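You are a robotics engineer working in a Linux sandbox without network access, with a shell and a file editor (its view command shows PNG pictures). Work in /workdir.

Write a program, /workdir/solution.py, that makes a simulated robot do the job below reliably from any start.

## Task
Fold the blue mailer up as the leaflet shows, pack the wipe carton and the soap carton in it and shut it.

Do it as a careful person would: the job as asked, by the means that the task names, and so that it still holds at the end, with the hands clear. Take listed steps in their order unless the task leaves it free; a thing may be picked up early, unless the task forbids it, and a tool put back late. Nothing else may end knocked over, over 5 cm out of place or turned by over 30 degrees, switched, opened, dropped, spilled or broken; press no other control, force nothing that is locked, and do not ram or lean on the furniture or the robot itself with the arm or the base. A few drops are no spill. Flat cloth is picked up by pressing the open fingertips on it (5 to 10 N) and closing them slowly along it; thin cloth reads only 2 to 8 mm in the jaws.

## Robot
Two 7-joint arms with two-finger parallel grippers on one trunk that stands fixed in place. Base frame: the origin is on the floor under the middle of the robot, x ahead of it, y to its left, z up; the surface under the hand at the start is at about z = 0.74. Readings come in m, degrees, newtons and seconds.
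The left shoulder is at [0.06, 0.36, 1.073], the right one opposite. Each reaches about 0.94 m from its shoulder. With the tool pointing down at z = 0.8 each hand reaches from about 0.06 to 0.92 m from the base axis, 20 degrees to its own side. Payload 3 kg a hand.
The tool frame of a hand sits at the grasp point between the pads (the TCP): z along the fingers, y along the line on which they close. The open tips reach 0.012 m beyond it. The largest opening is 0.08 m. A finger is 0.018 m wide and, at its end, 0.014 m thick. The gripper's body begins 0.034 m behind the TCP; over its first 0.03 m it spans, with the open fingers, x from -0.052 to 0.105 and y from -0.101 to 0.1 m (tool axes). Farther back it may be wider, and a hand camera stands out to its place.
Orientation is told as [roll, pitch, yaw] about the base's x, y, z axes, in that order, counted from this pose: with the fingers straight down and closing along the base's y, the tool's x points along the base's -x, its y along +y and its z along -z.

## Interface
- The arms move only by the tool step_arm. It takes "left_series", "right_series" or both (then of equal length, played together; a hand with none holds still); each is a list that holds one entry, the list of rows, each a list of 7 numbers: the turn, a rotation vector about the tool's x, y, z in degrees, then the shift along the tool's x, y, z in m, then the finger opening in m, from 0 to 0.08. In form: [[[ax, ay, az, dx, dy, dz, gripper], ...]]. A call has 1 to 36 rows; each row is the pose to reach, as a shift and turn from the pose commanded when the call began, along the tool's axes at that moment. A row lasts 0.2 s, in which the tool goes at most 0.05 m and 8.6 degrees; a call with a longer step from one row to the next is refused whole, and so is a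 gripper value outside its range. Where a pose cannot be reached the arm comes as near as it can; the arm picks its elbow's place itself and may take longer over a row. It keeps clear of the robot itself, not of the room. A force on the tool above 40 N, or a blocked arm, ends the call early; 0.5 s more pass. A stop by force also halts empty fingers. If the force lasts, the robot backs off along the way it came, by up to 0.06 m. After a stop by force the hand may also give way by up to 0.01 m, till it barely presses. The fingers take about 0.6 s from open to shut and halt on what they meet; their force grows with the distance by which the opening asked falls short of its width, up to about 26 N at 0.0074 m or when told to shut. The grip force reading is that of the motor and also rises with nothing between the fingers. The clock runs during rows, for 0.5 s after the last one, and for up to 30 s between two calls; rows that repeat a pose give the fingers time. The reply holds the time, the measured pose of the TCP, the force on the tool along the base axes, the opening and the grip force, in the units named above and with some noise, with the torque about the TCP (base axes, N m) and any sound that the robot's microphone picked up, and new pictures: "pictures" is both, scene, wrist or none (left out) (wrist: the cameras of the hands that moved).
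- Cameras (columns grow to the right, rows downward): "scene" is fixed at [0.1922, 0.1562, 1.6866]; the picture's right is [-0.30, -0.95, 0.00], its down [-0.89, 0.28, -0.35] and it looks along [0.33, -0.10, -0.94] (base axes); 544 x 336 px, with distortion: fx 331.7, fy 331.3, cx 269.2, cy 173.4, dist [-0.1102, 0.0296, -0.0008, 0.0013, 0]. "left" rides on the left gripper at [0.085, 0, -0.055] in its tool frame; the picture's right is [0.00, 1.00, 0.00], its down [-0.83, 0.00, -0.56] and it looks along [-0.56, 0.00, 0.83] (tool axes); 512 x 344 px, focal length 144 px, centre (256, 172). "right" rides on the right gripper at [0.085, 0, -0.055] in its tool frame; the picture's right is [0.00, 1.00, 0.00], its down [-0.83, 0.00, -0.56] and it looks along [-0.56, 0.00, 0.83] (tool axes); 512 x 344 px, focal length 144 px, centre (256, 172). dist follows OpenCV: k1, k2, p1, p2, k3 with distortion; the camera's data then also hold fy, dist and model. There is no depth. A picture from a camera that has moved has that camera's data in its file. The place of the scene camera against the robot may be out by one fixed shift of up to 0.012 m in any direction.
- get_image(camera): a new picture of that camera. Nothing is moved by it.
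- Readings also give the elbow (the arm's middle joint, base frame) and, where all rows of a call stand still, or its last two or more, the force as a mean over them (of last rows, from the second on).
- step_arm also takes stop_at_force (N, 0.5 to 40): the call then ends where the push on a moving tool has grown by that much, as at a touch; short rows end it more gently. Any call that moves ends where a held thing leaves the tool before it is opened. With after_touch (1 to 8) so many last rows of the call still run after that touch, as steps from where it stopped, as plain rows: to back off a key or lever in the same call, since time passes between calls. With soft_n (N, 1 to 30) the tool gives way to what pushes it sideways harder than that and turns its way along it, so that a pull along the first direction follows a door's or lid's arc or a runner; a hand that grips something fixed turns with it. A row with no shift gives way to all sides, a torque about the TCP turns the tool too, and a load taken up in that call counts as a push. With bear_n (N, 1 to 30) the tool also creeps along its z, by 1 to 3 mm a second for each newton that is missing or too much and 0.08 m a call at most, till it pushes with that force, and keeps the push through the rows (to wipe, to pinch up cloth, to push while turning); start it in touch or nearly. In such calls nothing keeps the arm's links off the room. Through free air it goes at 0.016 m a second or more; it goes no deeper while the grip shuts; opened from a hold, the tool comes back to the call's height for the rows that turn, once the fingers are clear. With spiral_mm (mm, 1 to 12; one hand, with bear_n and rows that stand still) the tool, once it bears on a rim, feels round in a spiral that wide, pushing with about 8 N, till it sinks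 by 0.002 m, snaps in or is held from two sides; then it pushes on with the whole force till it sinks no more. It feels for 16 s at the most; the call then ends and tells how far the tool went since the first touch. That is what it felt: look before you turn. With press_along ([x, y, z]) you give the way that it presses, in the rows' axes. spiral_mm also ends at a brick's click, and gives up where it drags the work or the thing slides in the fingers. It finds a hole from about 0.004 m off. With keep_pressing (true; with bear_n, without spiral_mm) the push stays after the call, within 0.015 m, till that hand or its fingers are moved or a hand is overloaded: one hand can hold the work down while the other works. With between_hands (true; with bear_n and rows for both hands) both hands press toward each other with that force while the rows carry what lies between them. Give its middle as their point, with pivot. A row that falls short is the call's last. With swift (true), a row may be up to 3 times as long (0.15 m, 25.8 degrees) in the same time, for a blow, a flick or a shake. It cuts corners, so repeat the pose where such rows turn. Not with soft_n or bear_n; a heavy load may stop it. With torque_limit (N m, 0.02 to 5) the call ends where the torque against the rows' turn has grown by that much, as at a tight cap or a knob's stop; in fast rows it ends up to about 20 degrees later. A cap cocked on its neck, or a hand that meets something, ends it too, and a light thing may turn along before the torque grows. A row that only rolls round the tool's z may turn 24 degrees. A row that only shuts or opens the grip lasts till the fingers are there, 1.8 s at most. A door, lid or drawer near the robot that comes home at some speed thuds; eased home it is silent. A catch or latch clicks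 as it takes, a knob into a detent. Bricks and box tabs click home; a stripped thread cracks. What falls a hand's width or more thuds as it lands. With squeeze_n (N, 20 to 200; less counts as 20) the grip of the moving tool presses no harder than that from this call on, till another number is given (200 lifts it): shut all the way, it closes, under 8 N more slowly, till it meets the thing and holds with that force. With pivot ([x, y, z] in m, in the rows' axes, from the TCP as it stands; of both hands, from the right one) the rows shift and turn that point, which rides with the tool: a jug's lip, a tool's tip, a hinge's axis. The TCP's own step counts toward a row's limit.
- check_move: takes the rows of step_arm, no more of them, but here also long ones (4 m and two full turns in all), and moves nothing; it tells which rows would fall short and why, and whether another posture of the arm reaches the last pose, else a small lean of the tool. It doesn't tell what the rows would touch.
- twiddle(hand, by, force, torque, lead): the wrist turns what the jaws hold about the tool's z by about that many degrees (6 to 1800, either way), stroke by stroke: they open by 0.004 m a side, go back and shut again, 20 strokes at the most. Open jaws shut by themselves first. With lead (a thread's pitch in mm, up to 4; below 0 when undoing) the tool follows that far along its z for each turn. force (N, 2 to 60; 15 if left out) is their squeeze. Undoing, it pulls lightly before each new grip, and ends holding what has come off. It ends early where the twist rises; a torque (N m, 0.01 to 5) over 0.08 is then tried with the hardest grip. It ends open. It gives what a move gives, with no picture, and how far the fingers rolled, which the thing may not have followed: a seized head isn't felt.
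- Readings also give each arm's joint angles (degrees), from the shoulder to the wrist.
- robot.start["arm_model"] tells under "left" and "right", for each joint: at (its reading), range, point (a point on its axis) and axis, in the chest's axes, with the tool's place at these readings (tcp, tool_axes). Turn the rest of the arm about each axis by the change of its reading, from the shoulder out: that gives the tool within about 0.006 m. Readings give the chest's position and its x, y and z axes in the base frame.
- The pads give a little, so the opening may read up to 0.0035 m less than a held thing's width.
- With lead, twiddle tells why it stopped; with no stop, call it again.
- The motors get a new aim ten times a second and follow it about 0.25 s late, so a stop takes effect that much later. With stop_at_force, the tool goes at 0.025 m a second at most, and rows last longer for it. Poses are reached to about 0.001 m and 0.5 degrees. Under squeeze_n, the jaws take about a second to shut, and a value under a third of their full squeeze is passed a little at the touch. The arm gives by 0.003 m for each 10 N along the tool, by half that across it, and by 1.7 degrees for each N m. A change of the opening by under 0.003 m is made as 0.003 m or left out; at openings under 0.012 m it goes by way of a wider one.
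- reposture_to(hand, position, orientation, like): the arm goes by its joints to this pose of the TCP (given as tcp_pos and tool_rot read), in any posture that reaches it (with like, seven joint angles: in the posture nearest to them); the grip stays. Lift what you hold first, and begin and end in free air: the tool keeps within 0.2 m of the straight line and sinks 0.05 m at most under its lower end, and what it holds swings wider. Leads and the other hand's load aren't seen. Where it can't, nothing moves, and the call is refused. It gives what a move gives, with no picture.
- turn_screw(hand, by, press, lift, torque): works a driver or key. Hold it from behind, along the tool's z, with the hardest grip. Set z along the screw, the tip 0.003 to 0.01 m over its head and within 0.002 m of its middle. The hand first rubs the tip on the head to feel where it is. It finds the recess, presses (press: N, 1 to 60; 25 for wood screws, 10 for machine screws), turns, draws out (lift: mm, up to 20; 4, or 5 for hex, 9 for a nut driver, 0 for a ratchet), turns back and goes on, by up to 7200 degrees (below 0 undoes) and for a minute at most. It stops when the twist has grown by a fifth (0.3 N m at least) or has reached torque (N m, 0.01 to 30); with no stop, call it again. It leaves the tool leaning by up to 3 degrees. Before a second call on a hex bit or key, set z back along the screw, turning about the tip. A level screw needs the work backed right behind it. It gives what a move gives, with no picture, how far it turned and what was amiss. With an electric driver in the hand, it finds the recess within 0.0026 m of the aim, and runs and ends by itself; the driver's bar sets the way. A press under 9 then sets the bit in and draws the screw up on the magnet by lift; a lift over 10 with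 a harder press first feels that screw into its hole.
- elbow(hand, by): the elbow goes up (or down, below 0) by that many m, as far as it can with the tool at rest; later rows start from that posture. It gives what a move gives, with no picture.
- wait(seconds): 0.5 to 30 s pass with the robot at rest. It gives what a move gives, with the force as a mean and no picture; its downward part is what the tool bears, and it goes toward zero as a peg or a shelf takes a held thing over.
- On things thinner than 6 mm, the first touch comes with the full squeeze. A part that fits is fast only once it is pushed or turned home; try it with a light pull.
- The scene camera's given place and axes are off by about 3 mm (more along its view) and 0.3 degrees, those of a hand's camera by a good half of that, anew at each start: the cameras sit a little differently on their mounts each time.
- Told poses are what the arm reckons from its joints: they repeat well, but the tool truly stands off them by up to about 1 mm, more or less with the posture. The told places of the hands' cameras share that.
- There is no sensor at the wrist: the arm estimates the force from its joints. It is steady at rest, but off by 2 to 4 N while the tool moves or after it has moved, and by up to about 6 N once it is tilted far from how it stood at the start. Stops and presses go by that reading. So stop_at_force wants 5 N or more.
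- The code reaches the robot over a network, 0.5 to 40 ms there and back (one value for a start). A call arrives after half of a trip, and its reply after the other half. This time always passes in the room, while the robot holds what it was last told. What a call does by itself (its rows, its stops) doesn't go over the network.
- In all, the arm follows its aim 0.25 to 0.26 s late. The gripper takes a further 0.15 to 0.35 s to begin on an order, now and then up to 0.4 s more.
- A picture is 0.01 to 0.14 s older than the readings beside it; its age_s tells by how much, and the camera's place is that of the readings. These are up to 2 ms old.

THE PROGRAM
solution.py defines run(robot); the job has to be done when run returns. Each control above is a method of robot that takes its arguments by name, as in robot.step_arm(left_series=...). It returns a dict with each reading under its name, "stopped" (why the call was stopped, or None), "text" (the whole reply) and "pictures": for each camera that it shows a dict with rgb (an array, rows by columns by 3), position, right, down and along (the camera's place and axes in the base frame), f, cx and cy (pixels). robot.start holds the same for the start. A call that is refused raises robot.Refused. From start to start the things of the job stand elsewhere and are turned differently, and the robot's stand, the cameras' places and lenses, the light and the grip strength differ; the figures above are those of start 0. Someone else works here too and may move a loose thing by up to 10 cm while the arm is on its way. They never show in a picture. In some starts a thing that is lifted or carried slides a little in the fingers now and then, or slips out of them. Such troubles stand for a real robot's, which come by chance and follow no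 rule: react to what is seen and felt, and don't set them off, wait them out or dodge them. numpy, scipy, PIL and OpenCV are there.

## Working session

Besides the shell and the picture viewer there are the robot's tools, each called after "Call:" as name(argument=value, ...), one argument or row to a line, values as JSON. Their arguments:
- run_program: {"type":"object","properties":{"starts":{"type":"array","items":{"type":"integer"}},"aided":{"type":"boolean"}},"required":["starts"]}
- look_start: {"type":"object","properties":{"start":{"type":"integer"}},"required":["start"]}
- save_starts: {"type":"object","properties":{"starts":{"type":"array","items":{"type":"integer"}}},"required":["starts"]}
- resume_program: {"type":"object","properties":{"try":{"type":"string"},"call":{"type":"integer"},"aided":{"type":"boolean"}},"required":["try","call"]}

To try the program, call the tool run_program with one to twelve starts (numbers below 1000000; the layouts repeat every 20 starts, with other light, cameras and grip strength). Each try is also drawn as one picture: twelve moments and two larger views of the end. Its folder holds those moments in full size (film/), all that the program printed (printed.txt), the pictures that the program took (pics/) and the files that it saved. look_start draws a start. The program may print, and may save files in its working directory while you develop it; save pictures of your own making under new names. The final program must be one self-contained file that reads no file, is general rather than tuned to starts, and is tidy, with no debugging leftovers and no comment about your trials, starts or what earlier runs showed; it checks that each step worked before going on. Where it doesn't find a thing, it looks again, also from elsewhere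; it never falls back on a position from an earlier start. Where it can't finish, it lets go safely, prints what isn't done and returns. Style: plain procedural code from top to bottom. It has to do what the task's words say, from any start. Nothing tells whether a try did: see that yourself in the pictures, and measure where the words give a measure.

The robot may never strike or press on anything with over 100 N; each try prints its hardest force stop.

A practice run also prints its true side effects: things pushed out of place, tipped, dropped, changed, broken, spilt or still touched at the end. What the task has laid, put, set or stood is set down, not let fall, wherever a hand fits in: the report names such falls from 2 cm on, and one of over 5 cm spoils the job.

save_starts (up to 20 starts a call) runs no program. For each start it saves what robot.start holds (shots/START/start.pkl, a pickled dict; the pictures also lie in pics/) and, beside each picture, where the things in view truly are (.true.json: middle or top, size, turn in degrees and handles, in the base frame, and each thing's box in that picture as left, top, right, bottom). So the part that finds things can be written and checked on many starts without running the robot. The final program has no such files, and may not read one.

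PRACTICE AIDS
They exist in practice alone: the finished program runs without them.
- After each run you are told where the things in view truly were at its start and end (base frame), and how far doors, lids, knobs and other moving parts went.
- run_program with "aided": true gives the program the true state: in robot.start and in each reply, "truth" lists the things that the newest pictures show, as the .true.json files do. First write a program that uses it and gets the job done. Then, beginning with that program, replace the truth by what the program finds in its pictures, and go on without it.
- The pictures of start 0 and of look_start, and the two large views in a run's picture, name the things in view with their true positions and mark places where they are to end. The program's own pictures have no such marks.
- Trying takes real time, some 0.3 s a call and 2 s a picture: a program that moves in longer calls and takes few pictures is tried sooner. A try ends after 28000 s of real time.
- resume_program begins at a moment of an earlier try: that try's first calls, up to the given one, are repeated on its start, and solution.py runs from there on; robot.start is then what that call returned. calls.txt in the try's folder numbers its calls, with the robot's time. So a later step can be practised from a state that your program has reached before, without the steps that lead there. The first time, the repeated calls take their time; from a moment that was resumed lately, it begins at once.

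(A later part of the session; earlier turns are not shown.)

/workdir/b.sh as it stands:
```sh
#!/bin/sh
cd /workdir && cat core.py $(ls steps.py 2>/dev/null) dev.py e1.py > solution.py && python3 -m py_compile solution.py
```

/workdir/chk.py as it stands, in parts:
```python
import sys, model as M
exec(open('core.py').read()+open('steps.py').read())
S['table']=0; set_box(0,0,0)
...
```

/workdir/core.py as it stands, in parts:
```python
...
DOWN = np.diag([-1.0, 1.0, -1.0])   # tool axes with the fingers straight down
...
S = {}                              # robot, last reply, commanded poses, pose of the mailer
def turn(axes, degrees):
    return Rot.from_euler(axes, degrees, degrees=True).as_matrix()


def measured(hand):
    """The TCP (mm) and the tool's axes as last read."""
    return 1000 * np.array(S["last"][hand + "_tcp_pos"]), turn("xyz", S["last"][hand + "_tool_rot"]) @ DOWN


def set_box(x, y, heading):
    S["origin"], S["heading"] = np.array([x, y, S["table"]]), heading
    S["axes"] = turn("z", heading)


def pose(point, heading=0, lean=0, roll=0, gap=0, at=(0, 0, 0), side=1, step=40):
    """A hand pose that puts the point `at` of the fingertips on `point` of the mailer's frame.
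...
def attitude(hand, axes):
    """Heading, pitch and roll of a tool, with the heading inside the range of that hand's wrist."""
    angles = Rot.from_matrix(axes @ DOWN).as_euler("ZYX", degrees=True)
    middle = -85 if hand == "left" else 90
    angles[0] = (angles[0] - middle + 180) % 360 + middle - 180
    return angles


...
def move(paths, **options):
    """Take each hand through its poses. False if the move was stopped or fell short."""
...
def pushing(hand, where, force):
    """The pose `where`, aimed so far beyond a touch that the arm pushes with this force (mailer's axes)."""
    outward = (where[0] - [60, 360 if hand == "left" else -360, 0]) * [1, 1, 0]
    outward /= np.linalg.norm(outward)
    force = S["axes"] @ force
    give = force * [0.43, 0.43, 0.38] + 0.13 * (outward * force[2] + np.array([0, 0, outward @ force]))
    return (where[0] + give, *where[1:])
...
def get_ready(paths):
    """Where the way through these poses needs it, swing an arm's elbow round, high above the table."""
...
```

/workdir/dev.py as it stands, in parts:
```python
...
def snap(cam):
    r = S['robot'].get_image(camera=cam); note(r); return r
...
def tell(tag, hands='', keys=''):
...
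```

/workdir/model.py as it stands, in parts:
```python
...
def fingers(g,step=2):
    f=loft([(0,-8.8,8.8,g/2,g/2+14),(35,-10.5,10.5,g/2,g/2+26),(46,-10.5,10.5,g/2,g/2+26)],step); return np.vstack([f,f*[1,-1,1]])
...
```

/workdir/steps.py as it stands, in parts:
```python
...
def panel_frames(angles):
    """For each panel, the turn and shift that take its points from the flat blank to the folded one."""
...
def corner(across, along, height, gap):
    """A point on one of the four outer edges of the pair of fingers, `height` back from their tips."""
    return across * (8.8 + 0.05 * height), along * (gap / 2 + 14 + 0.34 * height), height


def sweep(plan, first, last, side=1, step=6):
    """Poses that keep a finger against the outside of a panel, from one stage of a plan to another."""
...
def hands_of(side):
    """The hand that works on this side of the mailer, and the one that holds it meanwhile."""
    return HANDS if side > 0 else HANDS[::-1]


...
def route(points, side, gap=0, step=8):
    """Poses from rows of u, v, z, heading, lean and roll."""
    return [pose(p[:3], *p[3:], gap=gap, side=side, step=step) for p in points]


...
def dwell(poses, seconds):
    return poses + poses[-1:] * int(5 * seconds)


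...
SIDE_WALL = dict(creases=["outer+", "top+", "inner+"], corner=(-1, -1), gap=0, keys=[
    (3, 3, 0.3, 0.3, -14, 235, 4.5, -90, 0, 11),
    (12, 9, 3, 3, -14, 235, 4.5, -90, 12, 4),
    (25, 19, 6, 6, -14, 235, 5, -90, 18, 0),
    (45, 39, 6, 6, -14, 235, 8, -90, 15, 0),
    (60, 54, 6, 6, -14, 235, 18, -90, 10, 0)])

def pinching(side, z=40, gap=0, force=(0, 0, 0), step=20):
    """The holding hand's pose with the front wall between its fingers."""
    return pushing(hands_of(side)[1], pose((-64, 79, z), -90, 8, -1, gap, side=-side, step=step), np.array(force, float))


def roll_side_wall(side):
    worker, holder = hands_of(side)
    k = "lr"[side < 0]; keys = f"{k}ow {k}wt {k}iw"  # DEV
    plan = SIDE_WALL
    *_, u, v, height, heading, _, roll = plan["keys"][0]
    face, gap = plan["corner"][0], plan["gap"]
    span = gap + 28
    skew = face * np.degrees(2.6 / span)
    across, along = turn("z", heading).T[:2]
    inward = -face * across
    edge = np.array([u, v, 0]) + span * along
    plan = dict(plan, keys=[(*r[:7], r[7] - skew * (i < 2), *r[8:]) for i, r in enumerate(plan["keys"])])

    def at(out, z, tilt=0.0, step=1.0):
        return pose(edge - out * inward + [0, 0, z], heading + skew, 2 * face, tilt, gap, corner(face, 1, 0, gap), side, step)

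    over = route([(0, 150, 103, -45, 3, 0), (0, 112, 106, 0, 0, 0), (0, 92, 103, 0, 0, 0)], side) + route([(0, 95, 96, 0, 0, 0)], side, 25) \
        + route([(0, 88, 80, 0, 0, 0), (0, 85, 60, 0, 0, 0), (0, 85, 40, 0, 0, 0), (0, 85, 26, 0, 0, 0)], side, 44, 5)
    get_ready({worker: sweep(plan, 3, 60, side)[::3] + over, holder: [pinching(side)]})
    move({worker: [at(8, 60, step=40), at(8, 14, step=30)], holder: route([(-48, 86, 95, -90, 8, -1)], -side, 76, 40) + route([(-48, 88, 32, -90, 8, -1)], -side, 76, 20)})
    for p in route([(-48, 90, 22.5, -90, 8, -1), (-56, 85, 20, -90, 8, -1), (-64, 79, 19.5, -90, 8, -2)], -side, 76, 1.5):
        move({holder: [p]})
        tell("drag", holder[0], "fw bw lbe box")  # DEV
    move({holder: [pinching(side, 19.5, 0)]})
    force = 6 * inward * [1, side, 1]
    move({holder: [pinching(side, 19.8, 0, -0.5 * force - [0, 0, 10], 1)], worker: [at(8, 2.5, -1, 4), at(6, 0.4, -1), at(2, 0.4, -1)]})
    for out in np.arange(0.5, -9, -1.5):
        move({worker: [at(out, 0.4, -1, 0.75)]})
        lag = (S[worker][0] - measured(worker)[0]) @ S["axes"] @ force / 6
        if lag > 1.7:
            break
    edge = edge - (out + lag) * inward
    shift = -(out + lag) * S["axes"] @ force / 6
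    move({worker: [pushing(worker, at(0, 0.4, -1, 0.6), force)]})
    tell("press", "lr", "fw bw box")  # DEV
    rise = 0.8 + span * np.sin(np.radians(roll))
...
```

```bash
cd /workdir && python3 - <<'E'
s=open('steps.py').read()
i=s.index('def pinching')
s=s[:i]+'''def pinching(side, z=40, gap=0, force=(0, 0, 0), step=20):
    """The holding hand's pose with the front wall between its fingers."""
    return pushing(hands_of(side)[1], pose((-64, 58, z), -90, 18, 0, gap, side=-side, step=step), np.array(force, float))


def gripping(panel, angles, point, way, gap, side, step=20, back=0):
    """The pose with a panel between the fingers, which point this way (degrees) on the flat blank."""
    axes, shift = panel_frames(angles)[panel]
    tool = axes @ turn("ZYZ", [way, 90, -90])
    heading, pitch, roll = Rot.from_matrix(tool @ DOWN).as_euler("ZYX", degrees=True)
    return pose(axes @ [*point, 0] + shift - back * tool[:, 2], heading, -pitch, roll, gap, side=side, step=step)


def roll_side_wall(side, first=True):
    worker, holder = hands_of(side)
    k = "lr"[side < 0]; keys = f"{k}ow {k}wt {k}iw"  # DEV
    plan = SIDE_WALL
    *_, u, v, height, heading, _, roll = plan["keys"][0]
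    face, gap = plan["corner"][0], plan["gap"]
    span = gap + 28
    skew = face * np.degrees(2.6 / span)
    across, along = turn("z", heading).T[:2]
    inward = -face * across
    edge = np.array([u, v, 0]) + span * along
    plan = dict(plan, keys=[(*r[:7], r[7] - skew * (i < 2), *r[8:]) for i, r in enumerate(plan["keys"])])

    def at(out, z, tilt=0.0, step=1.0):
        return pose(edge - out * inward + [0, 0, z], heading + skew, 2 * face, tilt, gap, corner(face, 1, 0, gap), side, step)

    def tuck(wall, gap, back=0, bend=0):
        return gripping("tuck", dict(back=wall, lid=bend, tuck=bend), (280, 60), 215, gap, -side, 25, back)

    over = route([(0, 150, 103, -45, 3, 0), (-4, 112, 106, 0, 2, 0), (-6, 92, 103, 0, 2, 0)], side) + route([(-6, 95, 96, 0, 2, 0)], side, 25) \\
        + route([(-6, 88, 80, 0, 2, 0), (-6, 85, 70, 0, 2, 0), (-6, 85, 60, 0, 2, 0), (-6, 85, 50, 0, 2, 0), (-6, 85, 40, 0, 2, 0), (-6, 85, 26, 0, 2, 0)], side, 44, 4)
    get_ready({worker: sweep(plan, 3, 60, side)[::3] + over, holder: [pinching(side)]})
    move({worker: [at(8, 60, step=40), at(8, 14, step=30)], holder: [pinching(side, 100, 60, step=40), pinching(side, 40, 60)]})
    move({holder: [pinching(side)]})
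    force = 6 * inward * [1, side, 1]
    move({holder: [pinching(side, 40, 0, -0.5 * force - [0, 0, 10], 1)], worker: [at(8, 2.5, -1, 4), at(6, 0.4, -1), at(2, 0.4, -1)]})
    for out in np.arange(0.5, -9, -1.5):
        move({worker: [at(out, 0.4, -1, 0.75)]})
        lag = (S[worker][0] - measured(worker)[0]) @ S["axes"] @ force / 6
        if lag > 1.7:
            break
    edge = edge - (out + lag) * inward
    shift = -(out + lag) * S["axes"] @ force / 6
    move({worker: [pushing(worker, at(0, 0.4, -1, 0.6), force)]})
    rise = 0.8 + span * np.sin(np.radians(roll))
    move({worker: [pushing(worker, at(0, rise, roll, 0.8), force + [0, 0, 1.5])]})
    set_box(*(S["origin"] + shift)[:2], S["heading"])
    tell("raised", k, keys + " box")  # DEV
    start = sweep(plan, 3, 40, side)
    fading = np.interp(np.linspace(0, 1, len(start)), [0.4, 1], [1, 0.3])
    move({worker: [pushing(worker, p, force * f) for p, f in zip(start, fading)] + sweep(plan, 40, 60, side)})
    move({worker: dwell(over[:4], 2), holder: [pinching(side, step=1)]})
    tell("up", k, keys + " bw box")  # DEV
    if first:
        move({holder: [pinching(side, 40, 60)]})
        move({holder: [pinching(side, 100, 60), tuck(73, 80, 70)]})
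        tell("off", "lr", keys + " fw bw l tf box")  # DEV
        move({holder: [tuck(73, 80)]})
        move({holder: [tuck(73, 0)]})
        tell("tuck", holder[0], "fw bw l tf box")  # DEV
        move({holder: [tuck(90, 0, 0, 3)]})
        tell("upright", holder[0], "fw bw l tf box")  # DEV
        print(S["last"][holder + "_joint angles"])  # DEV
    for p in over[4:]:
        move({worker: [p]})
        tell("", k, keys + f" {k}be {k}fe fw bw box")  # DEV
    for gap in (32, 20, 12, 6, 0):
        move({worker: dwell(route([(-6, min(99.6, 106.5 - gap / 2), 26, 0, 2, 0)], side, gap, 3), 0.4)})
        tell(gap, k, keys + " fw bw")  # DEV
    move({worker: dwell(route([(-6, 99.6, 26, 0, 2, 0)], side, 40), 1) + route([(-6, 99.6, 110, 0, 2, 0)], side, 40, 25)})
    if first:
        move({holder: dwell([tuck(87, 60)], 1) + [tuck(87, 60, 80)]})
    else:
        move({holder: dwell([pinching(side, 40, 50)], 1) + [pinching(side, 100, 50)]})
    tell("free", "", keys + " fw bw box")  # DEV
'''
open('steps.py','w').write(s)
E
python3 - <<'E'
exec(open('/workdir/chk.py').read())
for side in (1,-1):
  for w in (73,90):
    p=gripping("tuck", dict(back=w), (280, 60), 215, 80, side)
    print(p[0], attitude('left' if side>0 else 'right',p[1]), p[1][:,0])
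E
```

```text
[130.   66.9 217.5] [-78.4 -33.3 -20.5] [-0.2  0.8 -0.5]
[ 64.   66.9 227.3] [-90. -35.  -0.] [-0.   0.8 -0.6]
[130.  -66.9 217.5] [ 78.4 -33.3  20.5] [-0.2 -0.8 -0.5]
[ 64.  -66.9 227.3] [ 90. -35.   0.] [-0.  -0.8 -0.6]
```

```bash
cd /workdir && cat post.py sim.py; ./b.sh
```

```text
"""best achievable room of a path on each layout"""
import sim,numpy as np,kin
def load(n,pre=''):
    g={}; exec((open('core.py').read()+open('steps.py').read()+pre).replace("rooms.append(min(","rooms.append(MIN("),g); f=sim.Fake(n)
    g['why']=[]
    def MIN(*a): g['why'].append((min(a),'L46oesda'[int(np.argmin(a))])); return min(a)
    g['MIN']=MIN; g['begin'](f)
    for h in f.q: g['S'][h]=(1000*f.c[h][0],f.c[h][1],80)
    b=f.T['blue mailer']; g['set_box'](1000*b['centre'][0],1000*b['centre'][1],b['yaw']+90)
    g['park'](); return g,f
def test(expr,A={},lay=(1,4,2,14,3,13,8,17,0,12),sides=(1,-1),show=False,pre=''):
  print(expr[:70])
  for side in sides:
    o=[]
    for n in lay:
        g,f=load(n,pre); h='left' if side>0 else 'right'; g['side']=side; P=eval(expr,g); g['S']['angles']=A
        g['get_ready']({h:P}); g['why'].clear(); g['rehearse'](h,f.q[h],P,np.zeros((0,3)))
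        o.append('%d:%d%s'%(n,*min(g['why'])))
        if show: q0=f.q[h]; g['move']({h:P}); print(n,np.round(q0),np.round(f.q[h]))
    print('  ',side,*o)
"""Offline stand-in robot: min-norm IK, used to check postures and clearances on all layouts."""
import numpy as np, pickle, kin, model as M
from scipy.spatial.transform import Rotation as Rot
from scipy.spatial import cKDTree
LAY=pickle.load(open('/workdir/layouts.pkl','rb')); DOWN=np.diag([-1.,1,-1])
RANGE=np.array(kin.AM['left']['range'])
def solve(h,q,pt,Rt,it=3):
    for _ in range(it):
        p,R,P,A=kin.fk(h,q); J=kin.jac(P,A,p)
        e=np.r_[pt-p,Rot.from_matrix(Rt@R.T).as_rotvec()]; W=np.ones(7)
        for _ in range(2):
            d=np.degrees(W*(J.T@np.linalg.solve((J*W)@J.T+1e-5*np.eye(6),e))); d*=min(1,15/max(abs(d).max(),1e-9))
            bad=(q+d<RANGE[:,0])|(q+d>RANGE[:,1])
            if not bad.any(): break
            W[bad]=0
        q=np.clip(q+d,*RANGE.T)
        if abs(d).max()<0.3: break
    p,R=kin.fk(h,q)[:2]
    return q,max(1000*np.linalg.norm(pt-p),np.degrees(Rot.from_matrix(Rt@R.T).magnitude()))
def links(h,q):
    """spheres (centre mm, radius) on the forearm and wrist"""
    p,R,P,A=kin.fk(h,q); P=P*1000; w=P[4]; z=R[:,2]
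    f=A[4]*np.sign(A[4]@(w-P[3])); o=1000*p-z*((1000*p-w)@z); x=(o-w)/np.linalg.norm(o-w); y=np.cross(z,x)*(1 if h=="left" else -1)
    s=[(w+y*k,49) for k in (-15,15,50,82)]+[(o+z*k,45) for k in (-42,-10,25,60,90)]+[((o+w)/2,46)]
    s+=[(w-f*k+y*(88-0.2*k),38) for k in (45,90,135)]+[(w-f*k,57) for k in (190,230,270,320)]+[(P[3],75),(P[2],65),((P[2]+P[1])/2,65)]
    return np.array([c for c,_ in s]),np.array([r for _,r in s],float)
PLATE=-1
HAND=np.vstack([M.PARTS[k][::4] for k in ('body','block','cam')])
class Fake:
    class Refused(Exception): pass
    def __init__(s,n):
        st=pickle.load(open(f'/workdir/shots/{n}/start.pkl','rb')); s.start=st; s.T=LAY[n]; s.tag=''; s.A={}; s.trace=[]
        s.q={h:np.array(st[h+'_joint angles']) for h in ('left','right')}; s.c={h:kin.fk(h,s.q[h])[:2] for h in s.q}; s.g={h:.08 for h in s.q}; s.t=0
    def reply(s):
        r={'stopped':None,'text':'','t':s.t,'chest position':[0,0,1.073],'chest axes':np.eye(3).tolist()}
        for h in s.q:
            r[h+'_tcp_pos']=s.c[h][0]; r[h+'_tool_rot']=Rot.from_matrix(s.c[h][1]@DOWN).as_euler('xyz',degrees=True); r[h+'_joint angles']=s.q[h]; r[h+'_width']=s.g[h]; r[h+'_ft_force']=np.zeros(3)
        return r
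    def step_arm(s,**k):
        rows={h:k[h+'_series'][0] for h in s.q if h+'_series' in k}; c0=dict(s.c)
        for i in range(len(next(iter(rows.values())))):
            err=0
            for h in rows:
                r=rows[h][i]; s.c[h]=(c0[h][0]+c0[h][1]@r[3:6],c0[h][1]@Rot.from_rotvec(r[:3],degrees=True).as_matrix()); s.g[h]=r[6]
                if i==0 or r!=rows[h][i-1]: s.q[h],e=solve(h,s.q[h],*s.c[h]); err=max(err,e)
            s.t+=.2
            if not s.trace or max(abs(s.q[h]-s.trace[-1][1][h]).max() for h in s.q)>1.5 or s.trace[-1][0]!=s.tag: s.trace.append((s.tag,dict(s.q),dict(s.g),s.A,err))
        s.t+=.5
        return s.reply()
    def reposture_to(s,hand,position,orientation,like=None):
        s.c[hand]=(np.array(position),Rot.from_euler('xyz',orientation,degrees=True).as_matrix()@DOWN)
        s.q[hand],e=solve(hand,np.array(like,float),*s.c[hand],40)
        if e>2: print('reposture fails',s.tag,hand,np.round(like))
        return s.reply()
    def wait(s,seconds): s.t+=seconds; return s.reply()
    def get_image(s,camera): return {}
    def report(s,origin,axes):
        out={}
        tuck=max((origin+axes@[309,v,0])[0] for v in (-80,80))
        for tag,q,g,A,err in s.trace:
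            o=out.setdefault(tag,{})
            def low(k,v): o[k]=min(o.get(k,999),v)
            low('reach',-err); B={}
            for h in q:
                low('q6'+h[0],q[h][5]); low('lim',np.minimum(q[h]-RANGE[:,0],RANGE[:,1]-q[h]).min())
                c,r=links(h,q[h]); p,R=kin.fk(h,q[h])[:2]; tip=1000*p+12*R[:,2]; H=HAND@R.T+tip; B[h]=(c,r,H)
                cb=(c-origin)@axes
                for AA in (A if isinstance(A,list) else [A]):
                  for n,(Rp,t) in M.frames(AA).items():
                    if n in('l','tf','llw','rlw','liw','riw'): low('card',(M.pdist((cb-t)@Rp,M.PAN[n][3])-r).min())
                low('table',(c[:,2]-r).min()-740)
                al=np.vstack([c,H]); ra=np.r_[r,np.zeros(len(H))]
                d=np.maximum((tuck+10-al[:,0])*.9+(al[:,2]-740)*.43,al[:,2]-1005); low('leaf',(d-ra).min())
                if 'yellow t-shirt' in s.T: low('shirt',(np.linalg.norm(al-[*(1000*np.array(s.T['yellow t-shirt']['centre'][:2])),740],axis=1)-ra-110).min())
                HF=np.vstack([H,M.fingers(1000*g[h],6)@R.T+tip])
                for k in('wipe','soap'):
                    t=s.T[k+' carton']; Q=abs((HF-1000*np.array(t['centre']))@Rot.from_euler('z',t['yaw'],degrees=True).as_matrix())-500*np.array(t['size'])
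                    low(k,(np.linalg.norm(np.maximum(Q,0),axis=1)+np.minimum(Q.max(1),0)).min())
            (c1,r1,H1),(c2,r2,H2)=B.values()
            a1,a2=np.vstack([c1,H1[::3]]),np.vstack([c2,H2[::3]]); z=np.zeros(len(H1[::3]))
            low('arms',(np.linalg.norm(a1[:,None]-a2,axis=2)-np.r_[r1,z][:,None]-np.r_[r2,z]).min())
        return out
def survey(script,layouts=range(20),pre=''):
    res={}
    for n in layouts:
        g={}; exec(open('/workdir/core.py').read()+open('/workdir/steps.py').read()+pre,g); f=Fake(n)
        g['tell']=lambda *a,**k:None
        def stage(tag,A): f.tag,f.A=tag,A
        g['stage']=stage; g['begin'](f); g['S']['keys']=''
        for h in f.q: g['S'][h]=(1000*f.c[h][0],f.c[h][1],80)
        b=f.T['blue mailer']
        def reset(): g['S']['table']=740; g['set_box'](1000*b['centre'][0],1000*b['centre'][1],b['yaw']+90)
        g['reset']=reset; reset(); g['T']=f.T
        exec(script,g); reset()
        for tag,o in f.report(g['S']['origin'],g['S']['axes']).items():
            for k,v in o.items(): res.setdefault(tag,{}).setdefault(k,[]).append((v,n))
    for tag,o in res.items(): print('%-6s'%tag,' '.join('%s %d(%d)'%(k,*min(v)) for k,v in o.items() if min(v)[0]<(-1 if k=='reach' else 60)))
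    print('time',round(f.t))
```

Call:
resume_program(
  try="032_start2",
  call=96,
  aided=true,
)

```text
start 2: the program ran to its end; ended at 285 s after 25 calls; force stops 0; side effects: mailer flap is still touched; mailer right side is still touched; mailer right inner is still touched; picture: runs/036_start2/film.png
truly, at the start (base frame, m): blue mailer middle [0.413, 0.049, 0.741], turned -89.0 degrees; wipe carton middle [0.625, 0.256, 0.749], turned 5.0 degrees; blue mailer inside top [0.417, 0.049, 0.743], turned -89.0 degrees; soap carton middle [0.554, -0.228, 0.749], turned -51.0 degrees; blue mailer left lid wing middle [0.603, 0.166, 0.741], turned to 0.0 degrees (shut 90.0, open 0.0); blue mailer left back ear middle [0.506, 0.178, 0.741], turned to 0.0 degrees (shut 90.0, open 0.0); blue mailer left wall top middle [0.411, 0.219, 0.741], turned to 0.0 degrees (shut 90.0, open 0.0); blue mailer left inner wall middle [0.411, 0.253, 0.741], turned to 0.0 degrees (shut 90.0, open 0.0); blue mailer left outer wall middle [0.412, 0.184, 0.741], turned to 0.0 degrees (shut 90.0, open 0.0); blue mailer lid middle [0.603, 0.051, 0.741], turned to 0.0 degrees (shut 90.0, open 0.0); blue mailer back wall middle [0.509, 0.05, 0.741], turned to -0.0 degrees (shut 90.0, open 0.0); yellow t-shirt middle [0.521, 0.45, 0.772], its own corners (two of the hem, then the upper outer ends) [[0.442, 0.445, 0.741], [0.514, 0.454, 0.741], [0.57, 0.351, 0.741], [0.466, 0.526, 0.741]], the middle of its top edge [0.605, 0.427, 0.745], 20% lying open; blue mailer tuck flap middle [0.693, 0.052, 0.741], turned to -0.0 degrees (shut 90.0, open 0.0); blue mailer left front ear middle [0.318, 0.177, 0.741], turned to -0.0 degrees (shut 90.0, open 0.0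); mailer leaflet middle [0.835, 0.014, 0.873], turned -92.0 degrees; blue mailer right lid wing middle [0.605, -0.065, 0.741], turned to 0.0 degrees (shut 90.0, open 0.0)
truly, at the end (base frame, m): blue mailer middle [0.441, -0.003, 0.743], turned -90.0 degrees; wipe carton middle [0.625, 0.256, 0.749], turned 5.0 degrees; blue mailer inside top [0.445, -0.003, 0.745], turned -90.0 degrees; soap carton middle [0.554, -0.228, 0.749], turned -51.0 degrees; blue mailer right outer wall middle [0.442, -0.106, 0.776], turned to 89.9 degrees (shut 90.0, open 0.0); blue mailer right inner wall middle [0.442, -0.098, 0.779], turned to 110.1 degrees (shut 90.0, open 0.0); blue mailer right front ear middle [0.403, -0.103, 0.778], turned to 90.0 degrees (shut 90.0, open 0.0); blue mailer right wall top middle [0.442, -0.102, 0.809], turned to 67.4 degrees (shut 90.0, open 0.0); blue mailer right back ear middle [0.477, -0.102, 0.774], turned to 89.6 degrees (shut 90.0, open 0.0); blue mailer tuck flap middle [0.492, 0.001, 0.958], turned to 2.0 degrees (shut 90.0, open 0.0); blue mailer left lid wing middle [0.499, 0.115, 0.868], turned to 0.0 degrees (shut 90.0, open 0.0); blue mailer front wall middle [0.373, -0.003, 0.774], turned to 82.7 degrees (shut 90.0, open 0.0); blue mailer right lid wing middle [0.501, -0.116, 0.871], turned to -0.3 degrees (shut 90.0, open 0.0); blue mailer lid middle [0.5, -0.001, 0.868], turned to 2.8 degrees (shut 90.0, open 0.0); blue mailer back wall middle [0.505, -0.002, 0.775], turned to 91.1 degrees (shut 90.0, open 0.0); blue mailer left back ear middle [0.475, 0.102, 0.771], turned to 81.7 degrees (shut 90.0, open 0.0)
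truly, parts that move: blue mailer left lid wing turns from 90 (shut) to 0 (open) degrees: 0 at the start, 0 to 0 on the way, 0 at the end; blue mailer left back ear turns from 90 (shut) to 0 (open) degrees: 0 at the start, 0 to 82 on the way, 81.7 at the end; blue mailer left wall top turns from 90 (shut) to 0 (open) degrees: 0 at the start, 0 to 0 on the way, -0 at the end; blue mailer left inner wall turns from 90 (shut) to 0 (open) degrees: 0 at the start, 0 to 0.3 on the way, 0.3 at the end; blue mailer left outer wall turns from 90 (shut) to 0 (open) degrees: 0 at the start, 0 to 0.1 on the way, 0 at the end; blue mailer lid turns from 90 (shut) to 0 (open) degrees: 0 at the start, -0.4 to 2.8 on the way, 2.8 at the end; blue mailer back wall turns from 90 (shut) to 0 (open) degrees: -0 at the start, -0 to 91.3 on the way, 91.1 at the end; blue mailer tuck flap turns from 90 (shut) to 0 (open) degrees: -0 at the start, -0.3 to 2.3 on the way, 2 at the end
raised R [   1.3 -244.6    4.7] e [-0.  -2.   0.2] F [ 1 -5  0] w0.0 row=1.8 rwt=0.9 riw=0.7 box [ 0 -1  2] 0.0 0
up R [ -5.6 -97.7  96.2] e [ 0.4 -0.5  0.2] F [1 0 3] w25.1 row=76.3 rwt=59.3 riw=11.5 bw=71.1 box [2 2 1] 1.0 0
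off L [142.7  99.9 262.3] e [-1.2 -0.3 -0.6] F [-3  2 -1] w80.0 R [ -5.7 -97.6  96.2] e [ 0.3 -0.4  0.2] F [1 0 4] w25.1 row=76.1 rwt=60.7 riw=10.2 fw=80.0 bw=67.3 l=-0.4 tf=1.0 box [2 2 1] 1.0 0
tuck L [126.6  59.8 207.8] e [-0.6 -0.2 -0.3] F [-1  4  2] w2.7 fw=79.9 bw=73.6 l=0.0 tf=-0.3 box [2 3 1] 1.0 0
upright L [ 53.9  59.9 216.1] e [-0.7 -0.2 -1. ] F [ 0  3 -1] w2.7 fw=79.9 bw=91.0 l=2.7 tf=2.3 box [2 4 2] 0.0 0
[-62.9, 74.5, 88.7, 139.2, -75.8, 42.6, -19.1]
 R [ -5.  -90.5  79.5] e [ 1.  -0.4 -0.5] F [1 0 4] w44.1 row=82.2 rwt=75.4 riw=9.5 rbe=89.3 rfe=87.7 fw=79.6 bw=91.2 box [3 4 2] 0.0 0
 R [ -4.8 -87.4  70.1] e [ 1.2 -0.3  0.1] F [2 0 4] w44.1 row=83.6 rwt=74.3 riw=19.8 rbe=89.3 rfe=89.4 fw=79.7 bw=91.3 box [3 4 2] 0.0 0
 R [ -5.  -87.1  61.4] e [0.9 0.  1.4] F [3 1 6] w44.1 row=85.1 rwt=64.1 riw=44.2 rbe=89.4 rfe=90.2 fw=80.0 bw=91.3 box [3 4 2] 0.0 0
 R [ -5.2 -87.2  50.4] e [ 0.8 -0.1  0.4] F [0 0 3] w44.1 row=86.9 rwt=67.2 riw=56.4 rbe=89.5 rfe=88.9 fw=81.1 bw=91.3 box [3 4 2] 0.0 0
 R [ -5.4 -87.7  40.1] e [ 0.6 -0.6  0.1] F [1 1 3] w44.1 row=87.8 rwt=69.1 riw=67.0 rbe=89.5 rfe=89.1 fw=81.5 bw=91.3 box [3 4 2] 0.0 0
 R [ -5.5 -87.5  26.3] e [ 0.5 -0.4  0.3] F [2 2 2] w44.1 row=88.2 rwt=68.2 riw=78.3 rbe=89.5 rfe=89.2 fw=81.7 bw=91.3 box [3 3 2] 0.0 0
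32 R [ -5.3 -90.5  25.5] e [ 0.7 -0.  -0.5] F [1 3 1] w32.5 row=88.5 rwt=67.8 riw=86.6 fw=81.9 bw=91.2
20 R [ -5.2 -96.8  26.1] e [ 0.8 -0.3  0.1] F [2 2 0] w18.2 row=89.2 rwt=66.0 riw=102.4 fw=82.3 bw=91.2
!! stopped in row 3 (right hand): the held thing left the tool
STOPPED L [ 54.2  59.5 216.8] e [0. 0. 0.] F [-1  0 -1] w2.7 R [ -5.2 -99.6  25.8] e [0. 0. 0.] F [2 4 0] w11.4
```

```bash
cd /workdir && tail -3 runs/036_start2/calls.txt | cut -c1-200; cat > e1.py <<'E'

def trial():
    set_box(441,-2,0); S['angles']=dict(back=80); S['allow']=5
    S['left']=(*S['left'][:2],0)
    keys='row rwt riw fw bw box'; side=-1
    for gap in (8,0):
        move({'right': dwell(route([(-8, 99.6, 26, 0, 2, 0)], side, gap, 3), 1)})
        tell(gap, 'r', keys)
    for z in (23,21,19,17):
        move({'right': route([(-8, 99.6, z, 0, 2, 0)], side, 0, 1)})
        tell(z, 'r', keys)
        if S['last']['right_ft_force'][2]>18: break
    move({'right': route([(-8, 99.6, 23, 0, 2, 0)], side, 0, 1)})
    move({'right': dwell(route([(-8, 99.6, 24, 0, 2, 0)], side, 30, 3), 1)})
    tell('open', 'r', keys)
    snap('right')
E
./b.sh
```

```text
119 283.3 s step_arm
120 284.6 s step_arm
121 285.5 s step_arm
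```

View /workdir/runs/036_start2/film.png

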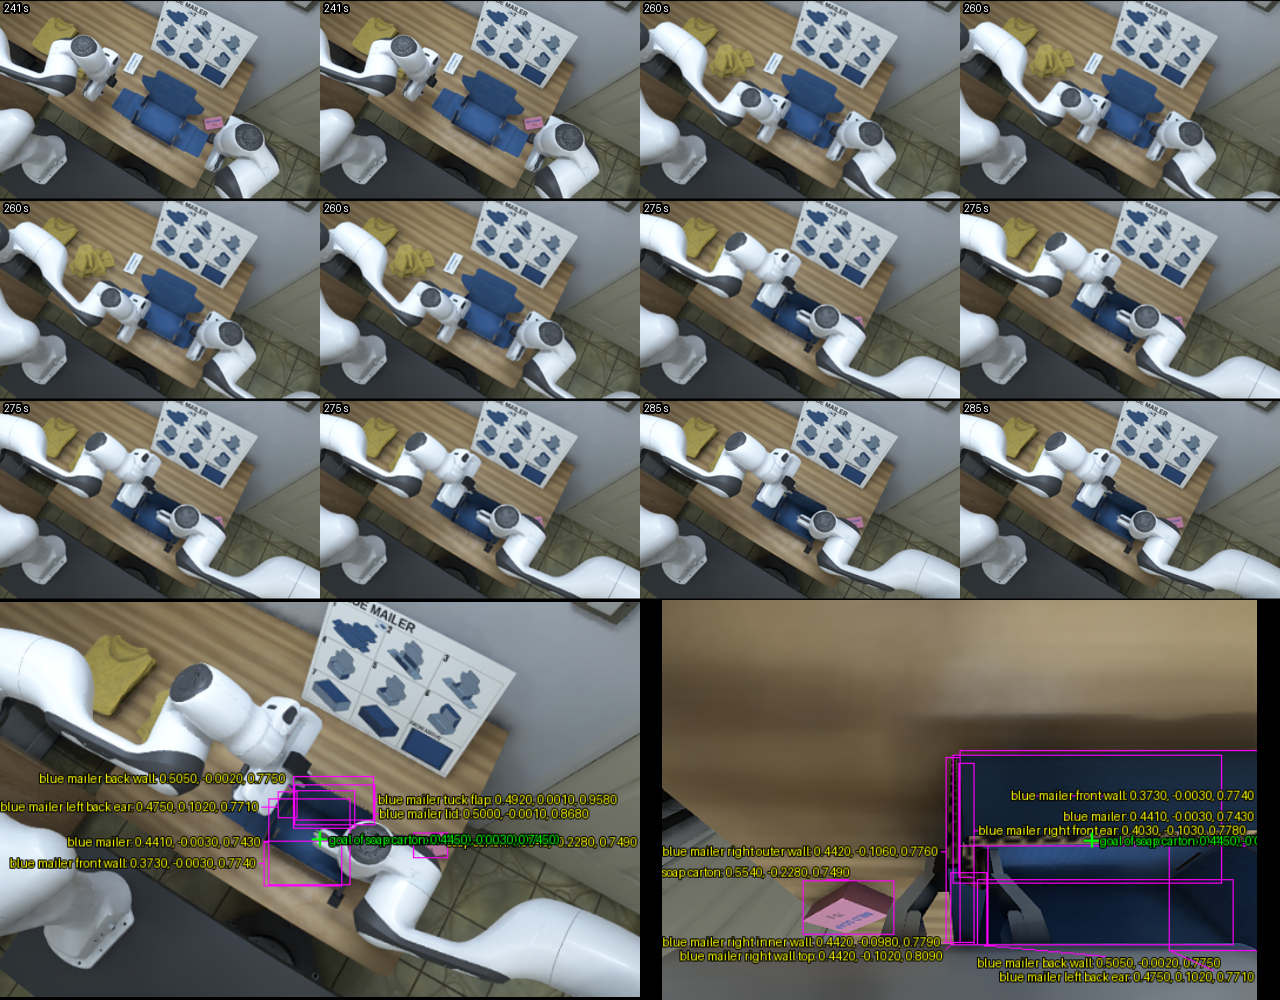

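Call:
resume_program(
  try="036_start2",
  call=121,
  aided=true,
)

```text
start 2: the program ran to its end; ended at 296 s after 9 calls; force stops 0; side effects: mailer flap is still touched; mailer right inner is still touched; mailer right roll is still touched; picture: runs/037_start2/film.png
truly, at the start (base frame, m): blue mailer middle [0.413, 0.049, 0.741], turned -89.0 degrees; wipe carton middle [0.625, 0.256, 0.749], turned 5.0 degrees; blue mailer inside top [0.417, 0.049, 0.743], turned -89.0 degrees; soap carton middle [0.554, -0.228, 0.749], turned -51.0 degrees; blue mailer left lid wing middle [0.603, 0.166, 0.741], turned to 0.0 degrees (shut 90.0, open 0.0); blue mailer left back ear middle [0.506, 0.178, 0.741], turned to 0.0 degrees (shut 90.0, open 0.0); blue mailer left wall top middle [0.411, 0.219, 0.741], turned to 0.0 degrees (shut 90.0, open 0.0); blue mailer left inner wall middle [0.411, 0.253, 0.741], turned to 0.0 degrees (shut 90.0, open 0.0); blue mailer left outer wall middle [0.412, 0.184, 0.741], turned to 0.0 degrees (shut 90.0, open 0.0); blue mailer lid middle [0.603, 0.051, 0.741], turned to 0.0 degrees (shut 90.0, open 0.0); blue mailer back wall middle [0.509, 0.05, 0.741], turned to -0.0 degrees (shut 90.0, open 0.0); yellow t-shirt middle [0.521, 0.45, 0.772], its own corners (two of the hem, then the upper outer ends) [[0.442, 0.445, 0.741], [0.514, 0.454, 0.741], [0.57, 0.351, 0.741], [0.466, 0.526, 0.741]], the middle of its top edge [0.605, 0.427, 0.745], 20% lying open; blue mailer tuck flap middle [0.693, 0.052, 0.741], turned to -0.0 degrees (shut 90.0, open 0.0); blue mailer left front ear middle [0.318, 0.177, 0.741], turned to -0.0 degrees (shut 90.0, open 0.0); mailer leaflet middle [0.835, 0.014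, 0.873], turned -92.0 degrees; blue mailer right lid wing middle [0.605, -0.065, 0.741], turned to 0.0 degrees (shut 90.0, open 0.0)
truly, at the end (base frame, m): blue mailer middle [0.441, -0.001, 0.742], turned -90.0 degrees; wipe carton middle [0.625, 0.256, 0.749], turned 5.0 degrees; blue mailer inside top [0.445, -0.001, 0.744], turned -90.0 degrees; soap carton middle [0.554, -0.228, 0.749], turned -51.0 degrees; blue mailer right outer wall middle [0.442, -0.104, 0.775], turned to 89.9 degrees (shut 90.0, open 0.0); blue mailer right inner wall middle [0.442, -0.091, 0.778], turned to 99.6 degrees (shut 90.0, open 0.0); blue mailer right front ear middle [0.403, -0.101, 0.776], turned to 89.6 degrees (shut 90.0, open 0.0); blue mailer right wall top middle [0.442, -0.101, 0.807], turned to 67.2 degrees (shut 90.0, open 0.0); blue mailer right back ear middle [0.477, -0.101, 0.773], turned to 89.6 degrees (shut 90.0, open 0.0); blue mailer tuck flap middle [0.492, 0.001, 0.958], turned to 1.9 degrees (shut 90.0, open 0.0); blue mailer left lid wing middle [0.499, 0.116, 0.868], turned to 0.0 degrees (shut 90.0, open 0.0); blue mailer front wall middle [0.374, -0.001, 0.773], turned to 83.3 degrees (shut 90.0, open 0.0); blue mailer right lid wing middle [0.5, -0.115, 0.87], turned to -0.3 degrees (shut 90.0, open 0.0); blue mailer lid middle [0.5, 0.0, 0.868], turned to 2.6 degrees (shut 90.0, open 0.0); blue mailer back wall middle [0.505, 0.0, 0.774], turned to 91.3 degrees (shut 90.0, open 0.0); blue mailer left back ear middle [0.476, 0.103, 0.771], turned to 81.7 degrees (shut 90.0, open 0.0)
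truly, parts that move: blue mailer left lid wing turns from 90 (shut) to 0 (open) degrees: 0 at the start, 0 to 0 on the way, 0 at the end; blue mailer left back ear turns from 90 (shut) to 0 (open) degrees: 0 at the start, 0 to 82 on the way, 81.7 at the end; blue mailer left wall top turns from 90 (shut) to 0 (open) degrees: 0 at the start, 0 to 0 on the way, -0 at the end; blue mailer left inner wall turns from 90 (shut) to 0 (open) degrees: 0 at the start, 0 to 0.3 on the way, 0.3 at the end; blue mailer left outer wall turns from 90 (shut) to 0 (open) degrees: 0 at the start, 0 to 0.1 on the way, 0 at the end; blue mailer lid turns from 90 (shut) to 0 (open) degrees: 0 at the start, -0.4 to 2.9 on the way, 2.6 at the end; blue mailer back wall turns from 90 (shut) to 0 (open) degrees: -0 at the start, -0 to 91.3 on the way, 91.3 at the end; blue mailer tuck flap turns from 90 (shut) to 0 (open) degrees: -0 at the start, -0.3 to 2.3 on the way, 1.9 at the end
8 R [ -8.  -99.9  25.6] e [ 0.  -0.3 -0.4] F [-1  0  1] w9.3 row=90.1 rwt=67.7 riw=112.2 fw=83.2 bw=91.3 box [1 0 3] 0.0 1
0 R [  -8.1 -100.    25.6] e [-0.1 -0.3 -0.4] F [0 0 1] w8.9 row=90.1 rwt=67.8 riw=112.2 fw=83.3 bw=91.3 box [1 0 3] 0.0 1
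23 R [ -8.2 -99.8  24.3] e [-0.2 -0.2  1.3] F [1 1 4] w8.9 row=90.1 rwt=67.9 riw=112.1 fw=83.3 bw=91.3 box [1 1 2] 0.0 0
21 R [ -7.8 -98.7  23. ] e [0.2 0.9 2. ] F [0 2 6] w8.9 row=90.1 rwt=68.1 riw=111.9 fw=83.3 bw=91.3 box [1 2 2] 0.0 0
19 R [ -7.8 -98.7  22.9] e [0.2 0.9 3.9] F [ 1  1 11] w8.9 row=90.0 rwt=68.1 riw=111.9 fw=83.3 bw=91.3 box [1 2 1] 0.0 0
17 R [ -7.8 -98.7  22.9] e [0.2 0.9 5.9] F [ 0  0 17] w8.9 row=90.1 rwt=68.1 riw=111.9 fw=83.3 bw=91.3 box [1 2 1] 0.0 0
open R [ -8.2 -99.5  24.1] e [-0.2  0.1  0.1] F [1 0 2] w30.0 row=89.9 rwt=67.2 riw=99.6 fw=83.3 bw=91.3 box [0 1 2] 0.0 0
```

```bash
cd /workdir && cat > e1.py <<'E'

def trial():
    set_box(441,-2,0); S['angles']=dict(back=80); S['allow']=5
    S['left']=(*S['left'][:2],0)
    keys='row rwt riw fw bw box'; side=-1
    g=S['right'][2]
    for z in (23,21,19,17,15,13):
        move({'right': route([(-8, 99.6, z, 0, 2, 0)], side, g, 1)})
        tell(z, 'r', keys)
        if S['last']['right_ft_force'][2]>20: break
    move({'right': dwell(route([(-8, 99.6, z, 0, 2, 0)], side, 0, 1),1)})
    tell('shut', 'r', keys)
    move({'right': dwell(route([(-8, 99.6, z, 0, 2, 0)], side, 20, 1),1)})
    tell('open', 'r', keys)
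    move({'right': dwell(route([(-8, 99.6, 28, 0, 2, 0)], side, 30, 3), 1)})
    tell('up', 'r', keys)
E
./b.sh
```

```text
(no output)
```

Call:
resume_program(
  try="036_start2",
  call=121,
  aided=true,
)

```text
start 2: the program ran to its end; ended at 299 s after 9 calls; force stops 0; side effects: mailer flap is still touched; mailer right inner is still touched; picture: runs/038_start2/film.png
truly, at the start (base frame, m): blue mailer middle [0.413, 0.049, 0.741], turned -89.0 degrees; wipe carton middle [0.625, 0.256, 0.749], turned 5.0 degrees; blue mailer inside top [0.417, 0.049, 0.743], turned -89.0 degrees; soap carton middle [0.554, -0.228, 0.749], turned -51.0 degrees; blue mailer left lid wing middle [0.603, 0.166, 0.741], turned to 0.0 degrees (shut 90.0, open 0.0); blue mailer left back ear middle [0.506, 0.178, 0.741], turned to 0.0 degrees (shut 90.0, open 0.0); blue mailer left wall top middle [0.411, 0.219, 0.741], turned to 0.0 degrees (shut 90.0, open 0.0); blue mailer left inner wall middle [0.411, 0.253, 0.741], turned to 0.0 degrees (shut 90.0, open 0.0); blue mailer left outer wall middle [0.412, 0.184, 0.741], turned to 0.0 degrees (shut 90.0, open 0.0); blue mailer lid middle [0.603, 0.051, 0.741], turned to 0.0 degrees (shut 90.0, open 0.0); blue mailer back wall middle [0.509, 0.05, 0.741], turned to -0.0 degrees (shut 90.0, open 0.0); yellow t-shirt middle [0.521, 0.45, 0.772], its own corners (two of the hem, then the upper outer ends) [[0.442, 0.445, 0.741], [0.514, 0.454, 0.741], [0.57, 0.351, 0.741], [0.466, 0.526, 0.741]], the middle of its top edge [0.605, 0.427, 0.745], 20% lying open; blue mailer tuck flap middle [0.693, 0.052, 0.741], turned to -0.0 degrees (shut 90.0, open 0.0); blue mailer left front ear middle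 [0.318, 0.177, 0.741], turned to -0.0 degrees (shut 90.0, open 0.0); mailer leaflet middle [0.835, 0.014, 0.873], turned -92.0 degrees; blue mailer right lid wing middle [0.605, -0.065, 0.741], turned to 0.0 degrees (shut 90.0, open 0.0)
truly, at the end (base frame, m): blue mailer middle [0.441, -0.004, 0.743], turned -89.0 degrees; blue mailer inside top [0.445, -0.004, 0.745], turned -89.0 degrees; soap carton middle [0.554, -0.228, 0.749], turned -51.0 degrees; blue mailer right outer wall middle [0.443, -0.107, 0.777], turned to 88.8 degrees (shut 90.0, open 0.0); blue mailer right inner wall middle [0.442, -0.092, 0.781], turned to 96.4 degrees (shut 90.0, open 0.0); blue mailer right front ear middle [0.403, -0.104, 0.778], turned to 89.4 degrees (shut 90.0, open 0.0); blue mailer right wall top middle [0.443, -0.104, 0.809], turned to 66.2 degrees (shut 90.0, open 0.0); blue mailer tuck flap middle [0.493, 0.0, 0.958], turned to 2.1 degrees (shut 90.0, open 0.0); blue mailer left lid wing middle [0.498, 0.115, 0.868], turned to 0.0 degrees (shut 90.0, open 0.0); blue mailer front wall middle [0.373, -0.004, 0.774], turned to 83.2 degrees (shut 90.0, open 0.0); blue mailer lid middle [0.5, -0.001, 0.869], turned to 2.6 degrees (shut 90.0, open 0.0); blue mailer back wall middle [0.504, -0.002, 0.775], turned to 91.2 degrees (shut 90.0, open 0.0); blue mailer left back ear middle [0.475, 0.101, 0.771], turned to 81.7 degrees (shut 90.0, open 0.0); blue mailer left front ear middle [0.4, 0.1, 0.775], turned to 81.8 degrees (shut 90.0, open 0.0); blue mailer left outer wall middle [0.439, 0.131, 0.742], turned to 1.0 degrees (shut 90.0, open 0.0); blue mailer left wall top middle [0.439, 0.166, 0.742], turned to -0.0 degrees (shut 90.0, open 0.0)
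truly, parts that move: blue mailer left lid wing turns from 90 (shut) to 0 (open) degrees: 0 at the start, 0 to 0 on the way, 0 at the end; blue mailer left back ear turns from 90 (shut) to 0 (open) degrees: 0 at the start, 0 to 81.7 on the way, 81.7 at the end; blue mailer left wall top turns from 90 (shut) to 0 (open) degrees: 0 at the start, 0 to 0 on the way, -0 at the end; blue mailer left inner wall turns from 90 (shut) to 0 (open) degrees: 0 at the start, 0 to 0 on the way, 0 at the end; blue mailer left outer wall turns from 90 (shut) to 0 (open) degrees: 0 at the start, 0 to 1 on the way, 1 at the end; blue mailer lid turns from 90 (shut) to 0 (open) degrees: 0 at the start, 0 to 2.8 on the way, 2.6 at the end; blue mailer back wall turns from 90 (shut) to 0 (open) degrees: -0 at the start, -0 to 91.2 on the way, 91.2 at the end; blue mailer tuck flap turns from 90 (shut) to 0 (open) degrees: -0 at the start, -0 to 2.1 on the way, 2.1 at the end
23 R [ -7.7 -99.7  24. ] e [ 0.3 -0.1  1. ] F [0 2 3] w11.2 row=89.9 rwt=67.9 riw=109.6 fw=83.0 bw=91.2 box [0 0 2] 1.0 0
21 R [ -7.7 -99.6  22.9] e [0.3 0.  1.9] F [1 3 6] w11.2 row=89.9 rwt=68.7 riw=109.1 fw=83.2 bw=91.2 box [0 0 2] 1.0 0
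19 R [ -7.4 -99.1  22.3] e [0.6 0.5 3.3] F [ 1  1 10] w11.2 row=89.9 rwt=69.4 riw=108.7 fw=83.3 bw=91.2 box [0 1 1] 1.0 0
17 R [ -7.5 -99.1  22.2] e [0.5 0.5 5.2] F [ 0  0 13] w11.0 row=89.9 rwt=69.5 riw=108.7 fw=83.3 bw=91.2 box [0 1 1] 1.0 0
15 R [ -7.5 -99.   22.2] e [0.5 0.6 7.2] F [ 0 -1 19] w11.0 row=89.9 rwt=69.5 riw=108.6 fw=83.4 bw=91.2 box [0 1 1] 1.0 0
13 R [ -7.5 -98.9  22.1] e [0.5 0.6 9.1] F [-1  0 24] w11.0 row=89.9 rwt=69.6 riw=108.5 fw=83.4 bw=91.2 box [0 1 1] 1.0 0
shut R [ -7.5 -99.2  22.1] e [0.5 0.4 9.1] F [-1 -1 26] w9.9 row=89.9 rwt=69.5 riw=109.1 fw=83.4 bw=91.2 box [0 1 1] 1.0 0
open R [ -7.6 -98.8  23.2] e [ 0.4  0.8 10.2] F [1 1 2] w20.1 row=89.5 rwt=67.8 riw=104.8 fw=83.1 bw=91.2 box [1 2 2] 1.0 0
up R [ -8.1 -99.7  27.9] e [-0.1 -0.1 -0.1] F [ 1  2 -1] w30.4 row=88.8 rwt=66.2 riw=96.4 fw=83.2 bw=91.2 box [ 0 -2  3] 1.0 1
```

```bash
cd /workdir && cat > e1.py <<'E'

def trial():
    set_box(441,-2,0); S['angles']=dict(back=80); S['allow']=5
    S['left']=(*S['left'][:2],0)
    keys='row rwt riw fw bw'; side=-1
    g=8
    move({'right': dwell(route([(-8, 99.6, 26, 0, 2, 0)], side, g, 1),1)})
    tell('8', 'r', keys)
    for z in (21,19,16,13):
        move({'right': route([(-8, 99.6, z, 0, 2, 0)], side, g, 1)})
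        tell(z, 'r', keys)
        if S['last']['right_ft_force'][2]>20: break
    move({'right': dwell(route([(-8, 99.6, z, 0, 2, 0)], side, g, 1),3)})
    tell('held', 'r', keys)
    move({'right': dwell(route([(-8, 99.6, 26, 0, 2, 0)], side, g, 2),0)})
    tell('up', 'r', keys)
    move({'right': dwell(route([(-8, 99.6, 28, 0, 2, 0)], side, 30, 3), 1)})
    tell('open', 'r', keys)
    move({'right': route([(-8, 99.6, 28, 0, 2, 0)], side, 80, 3)})
    snap('right')
E
./b.sh
```

```text
(no output)
```

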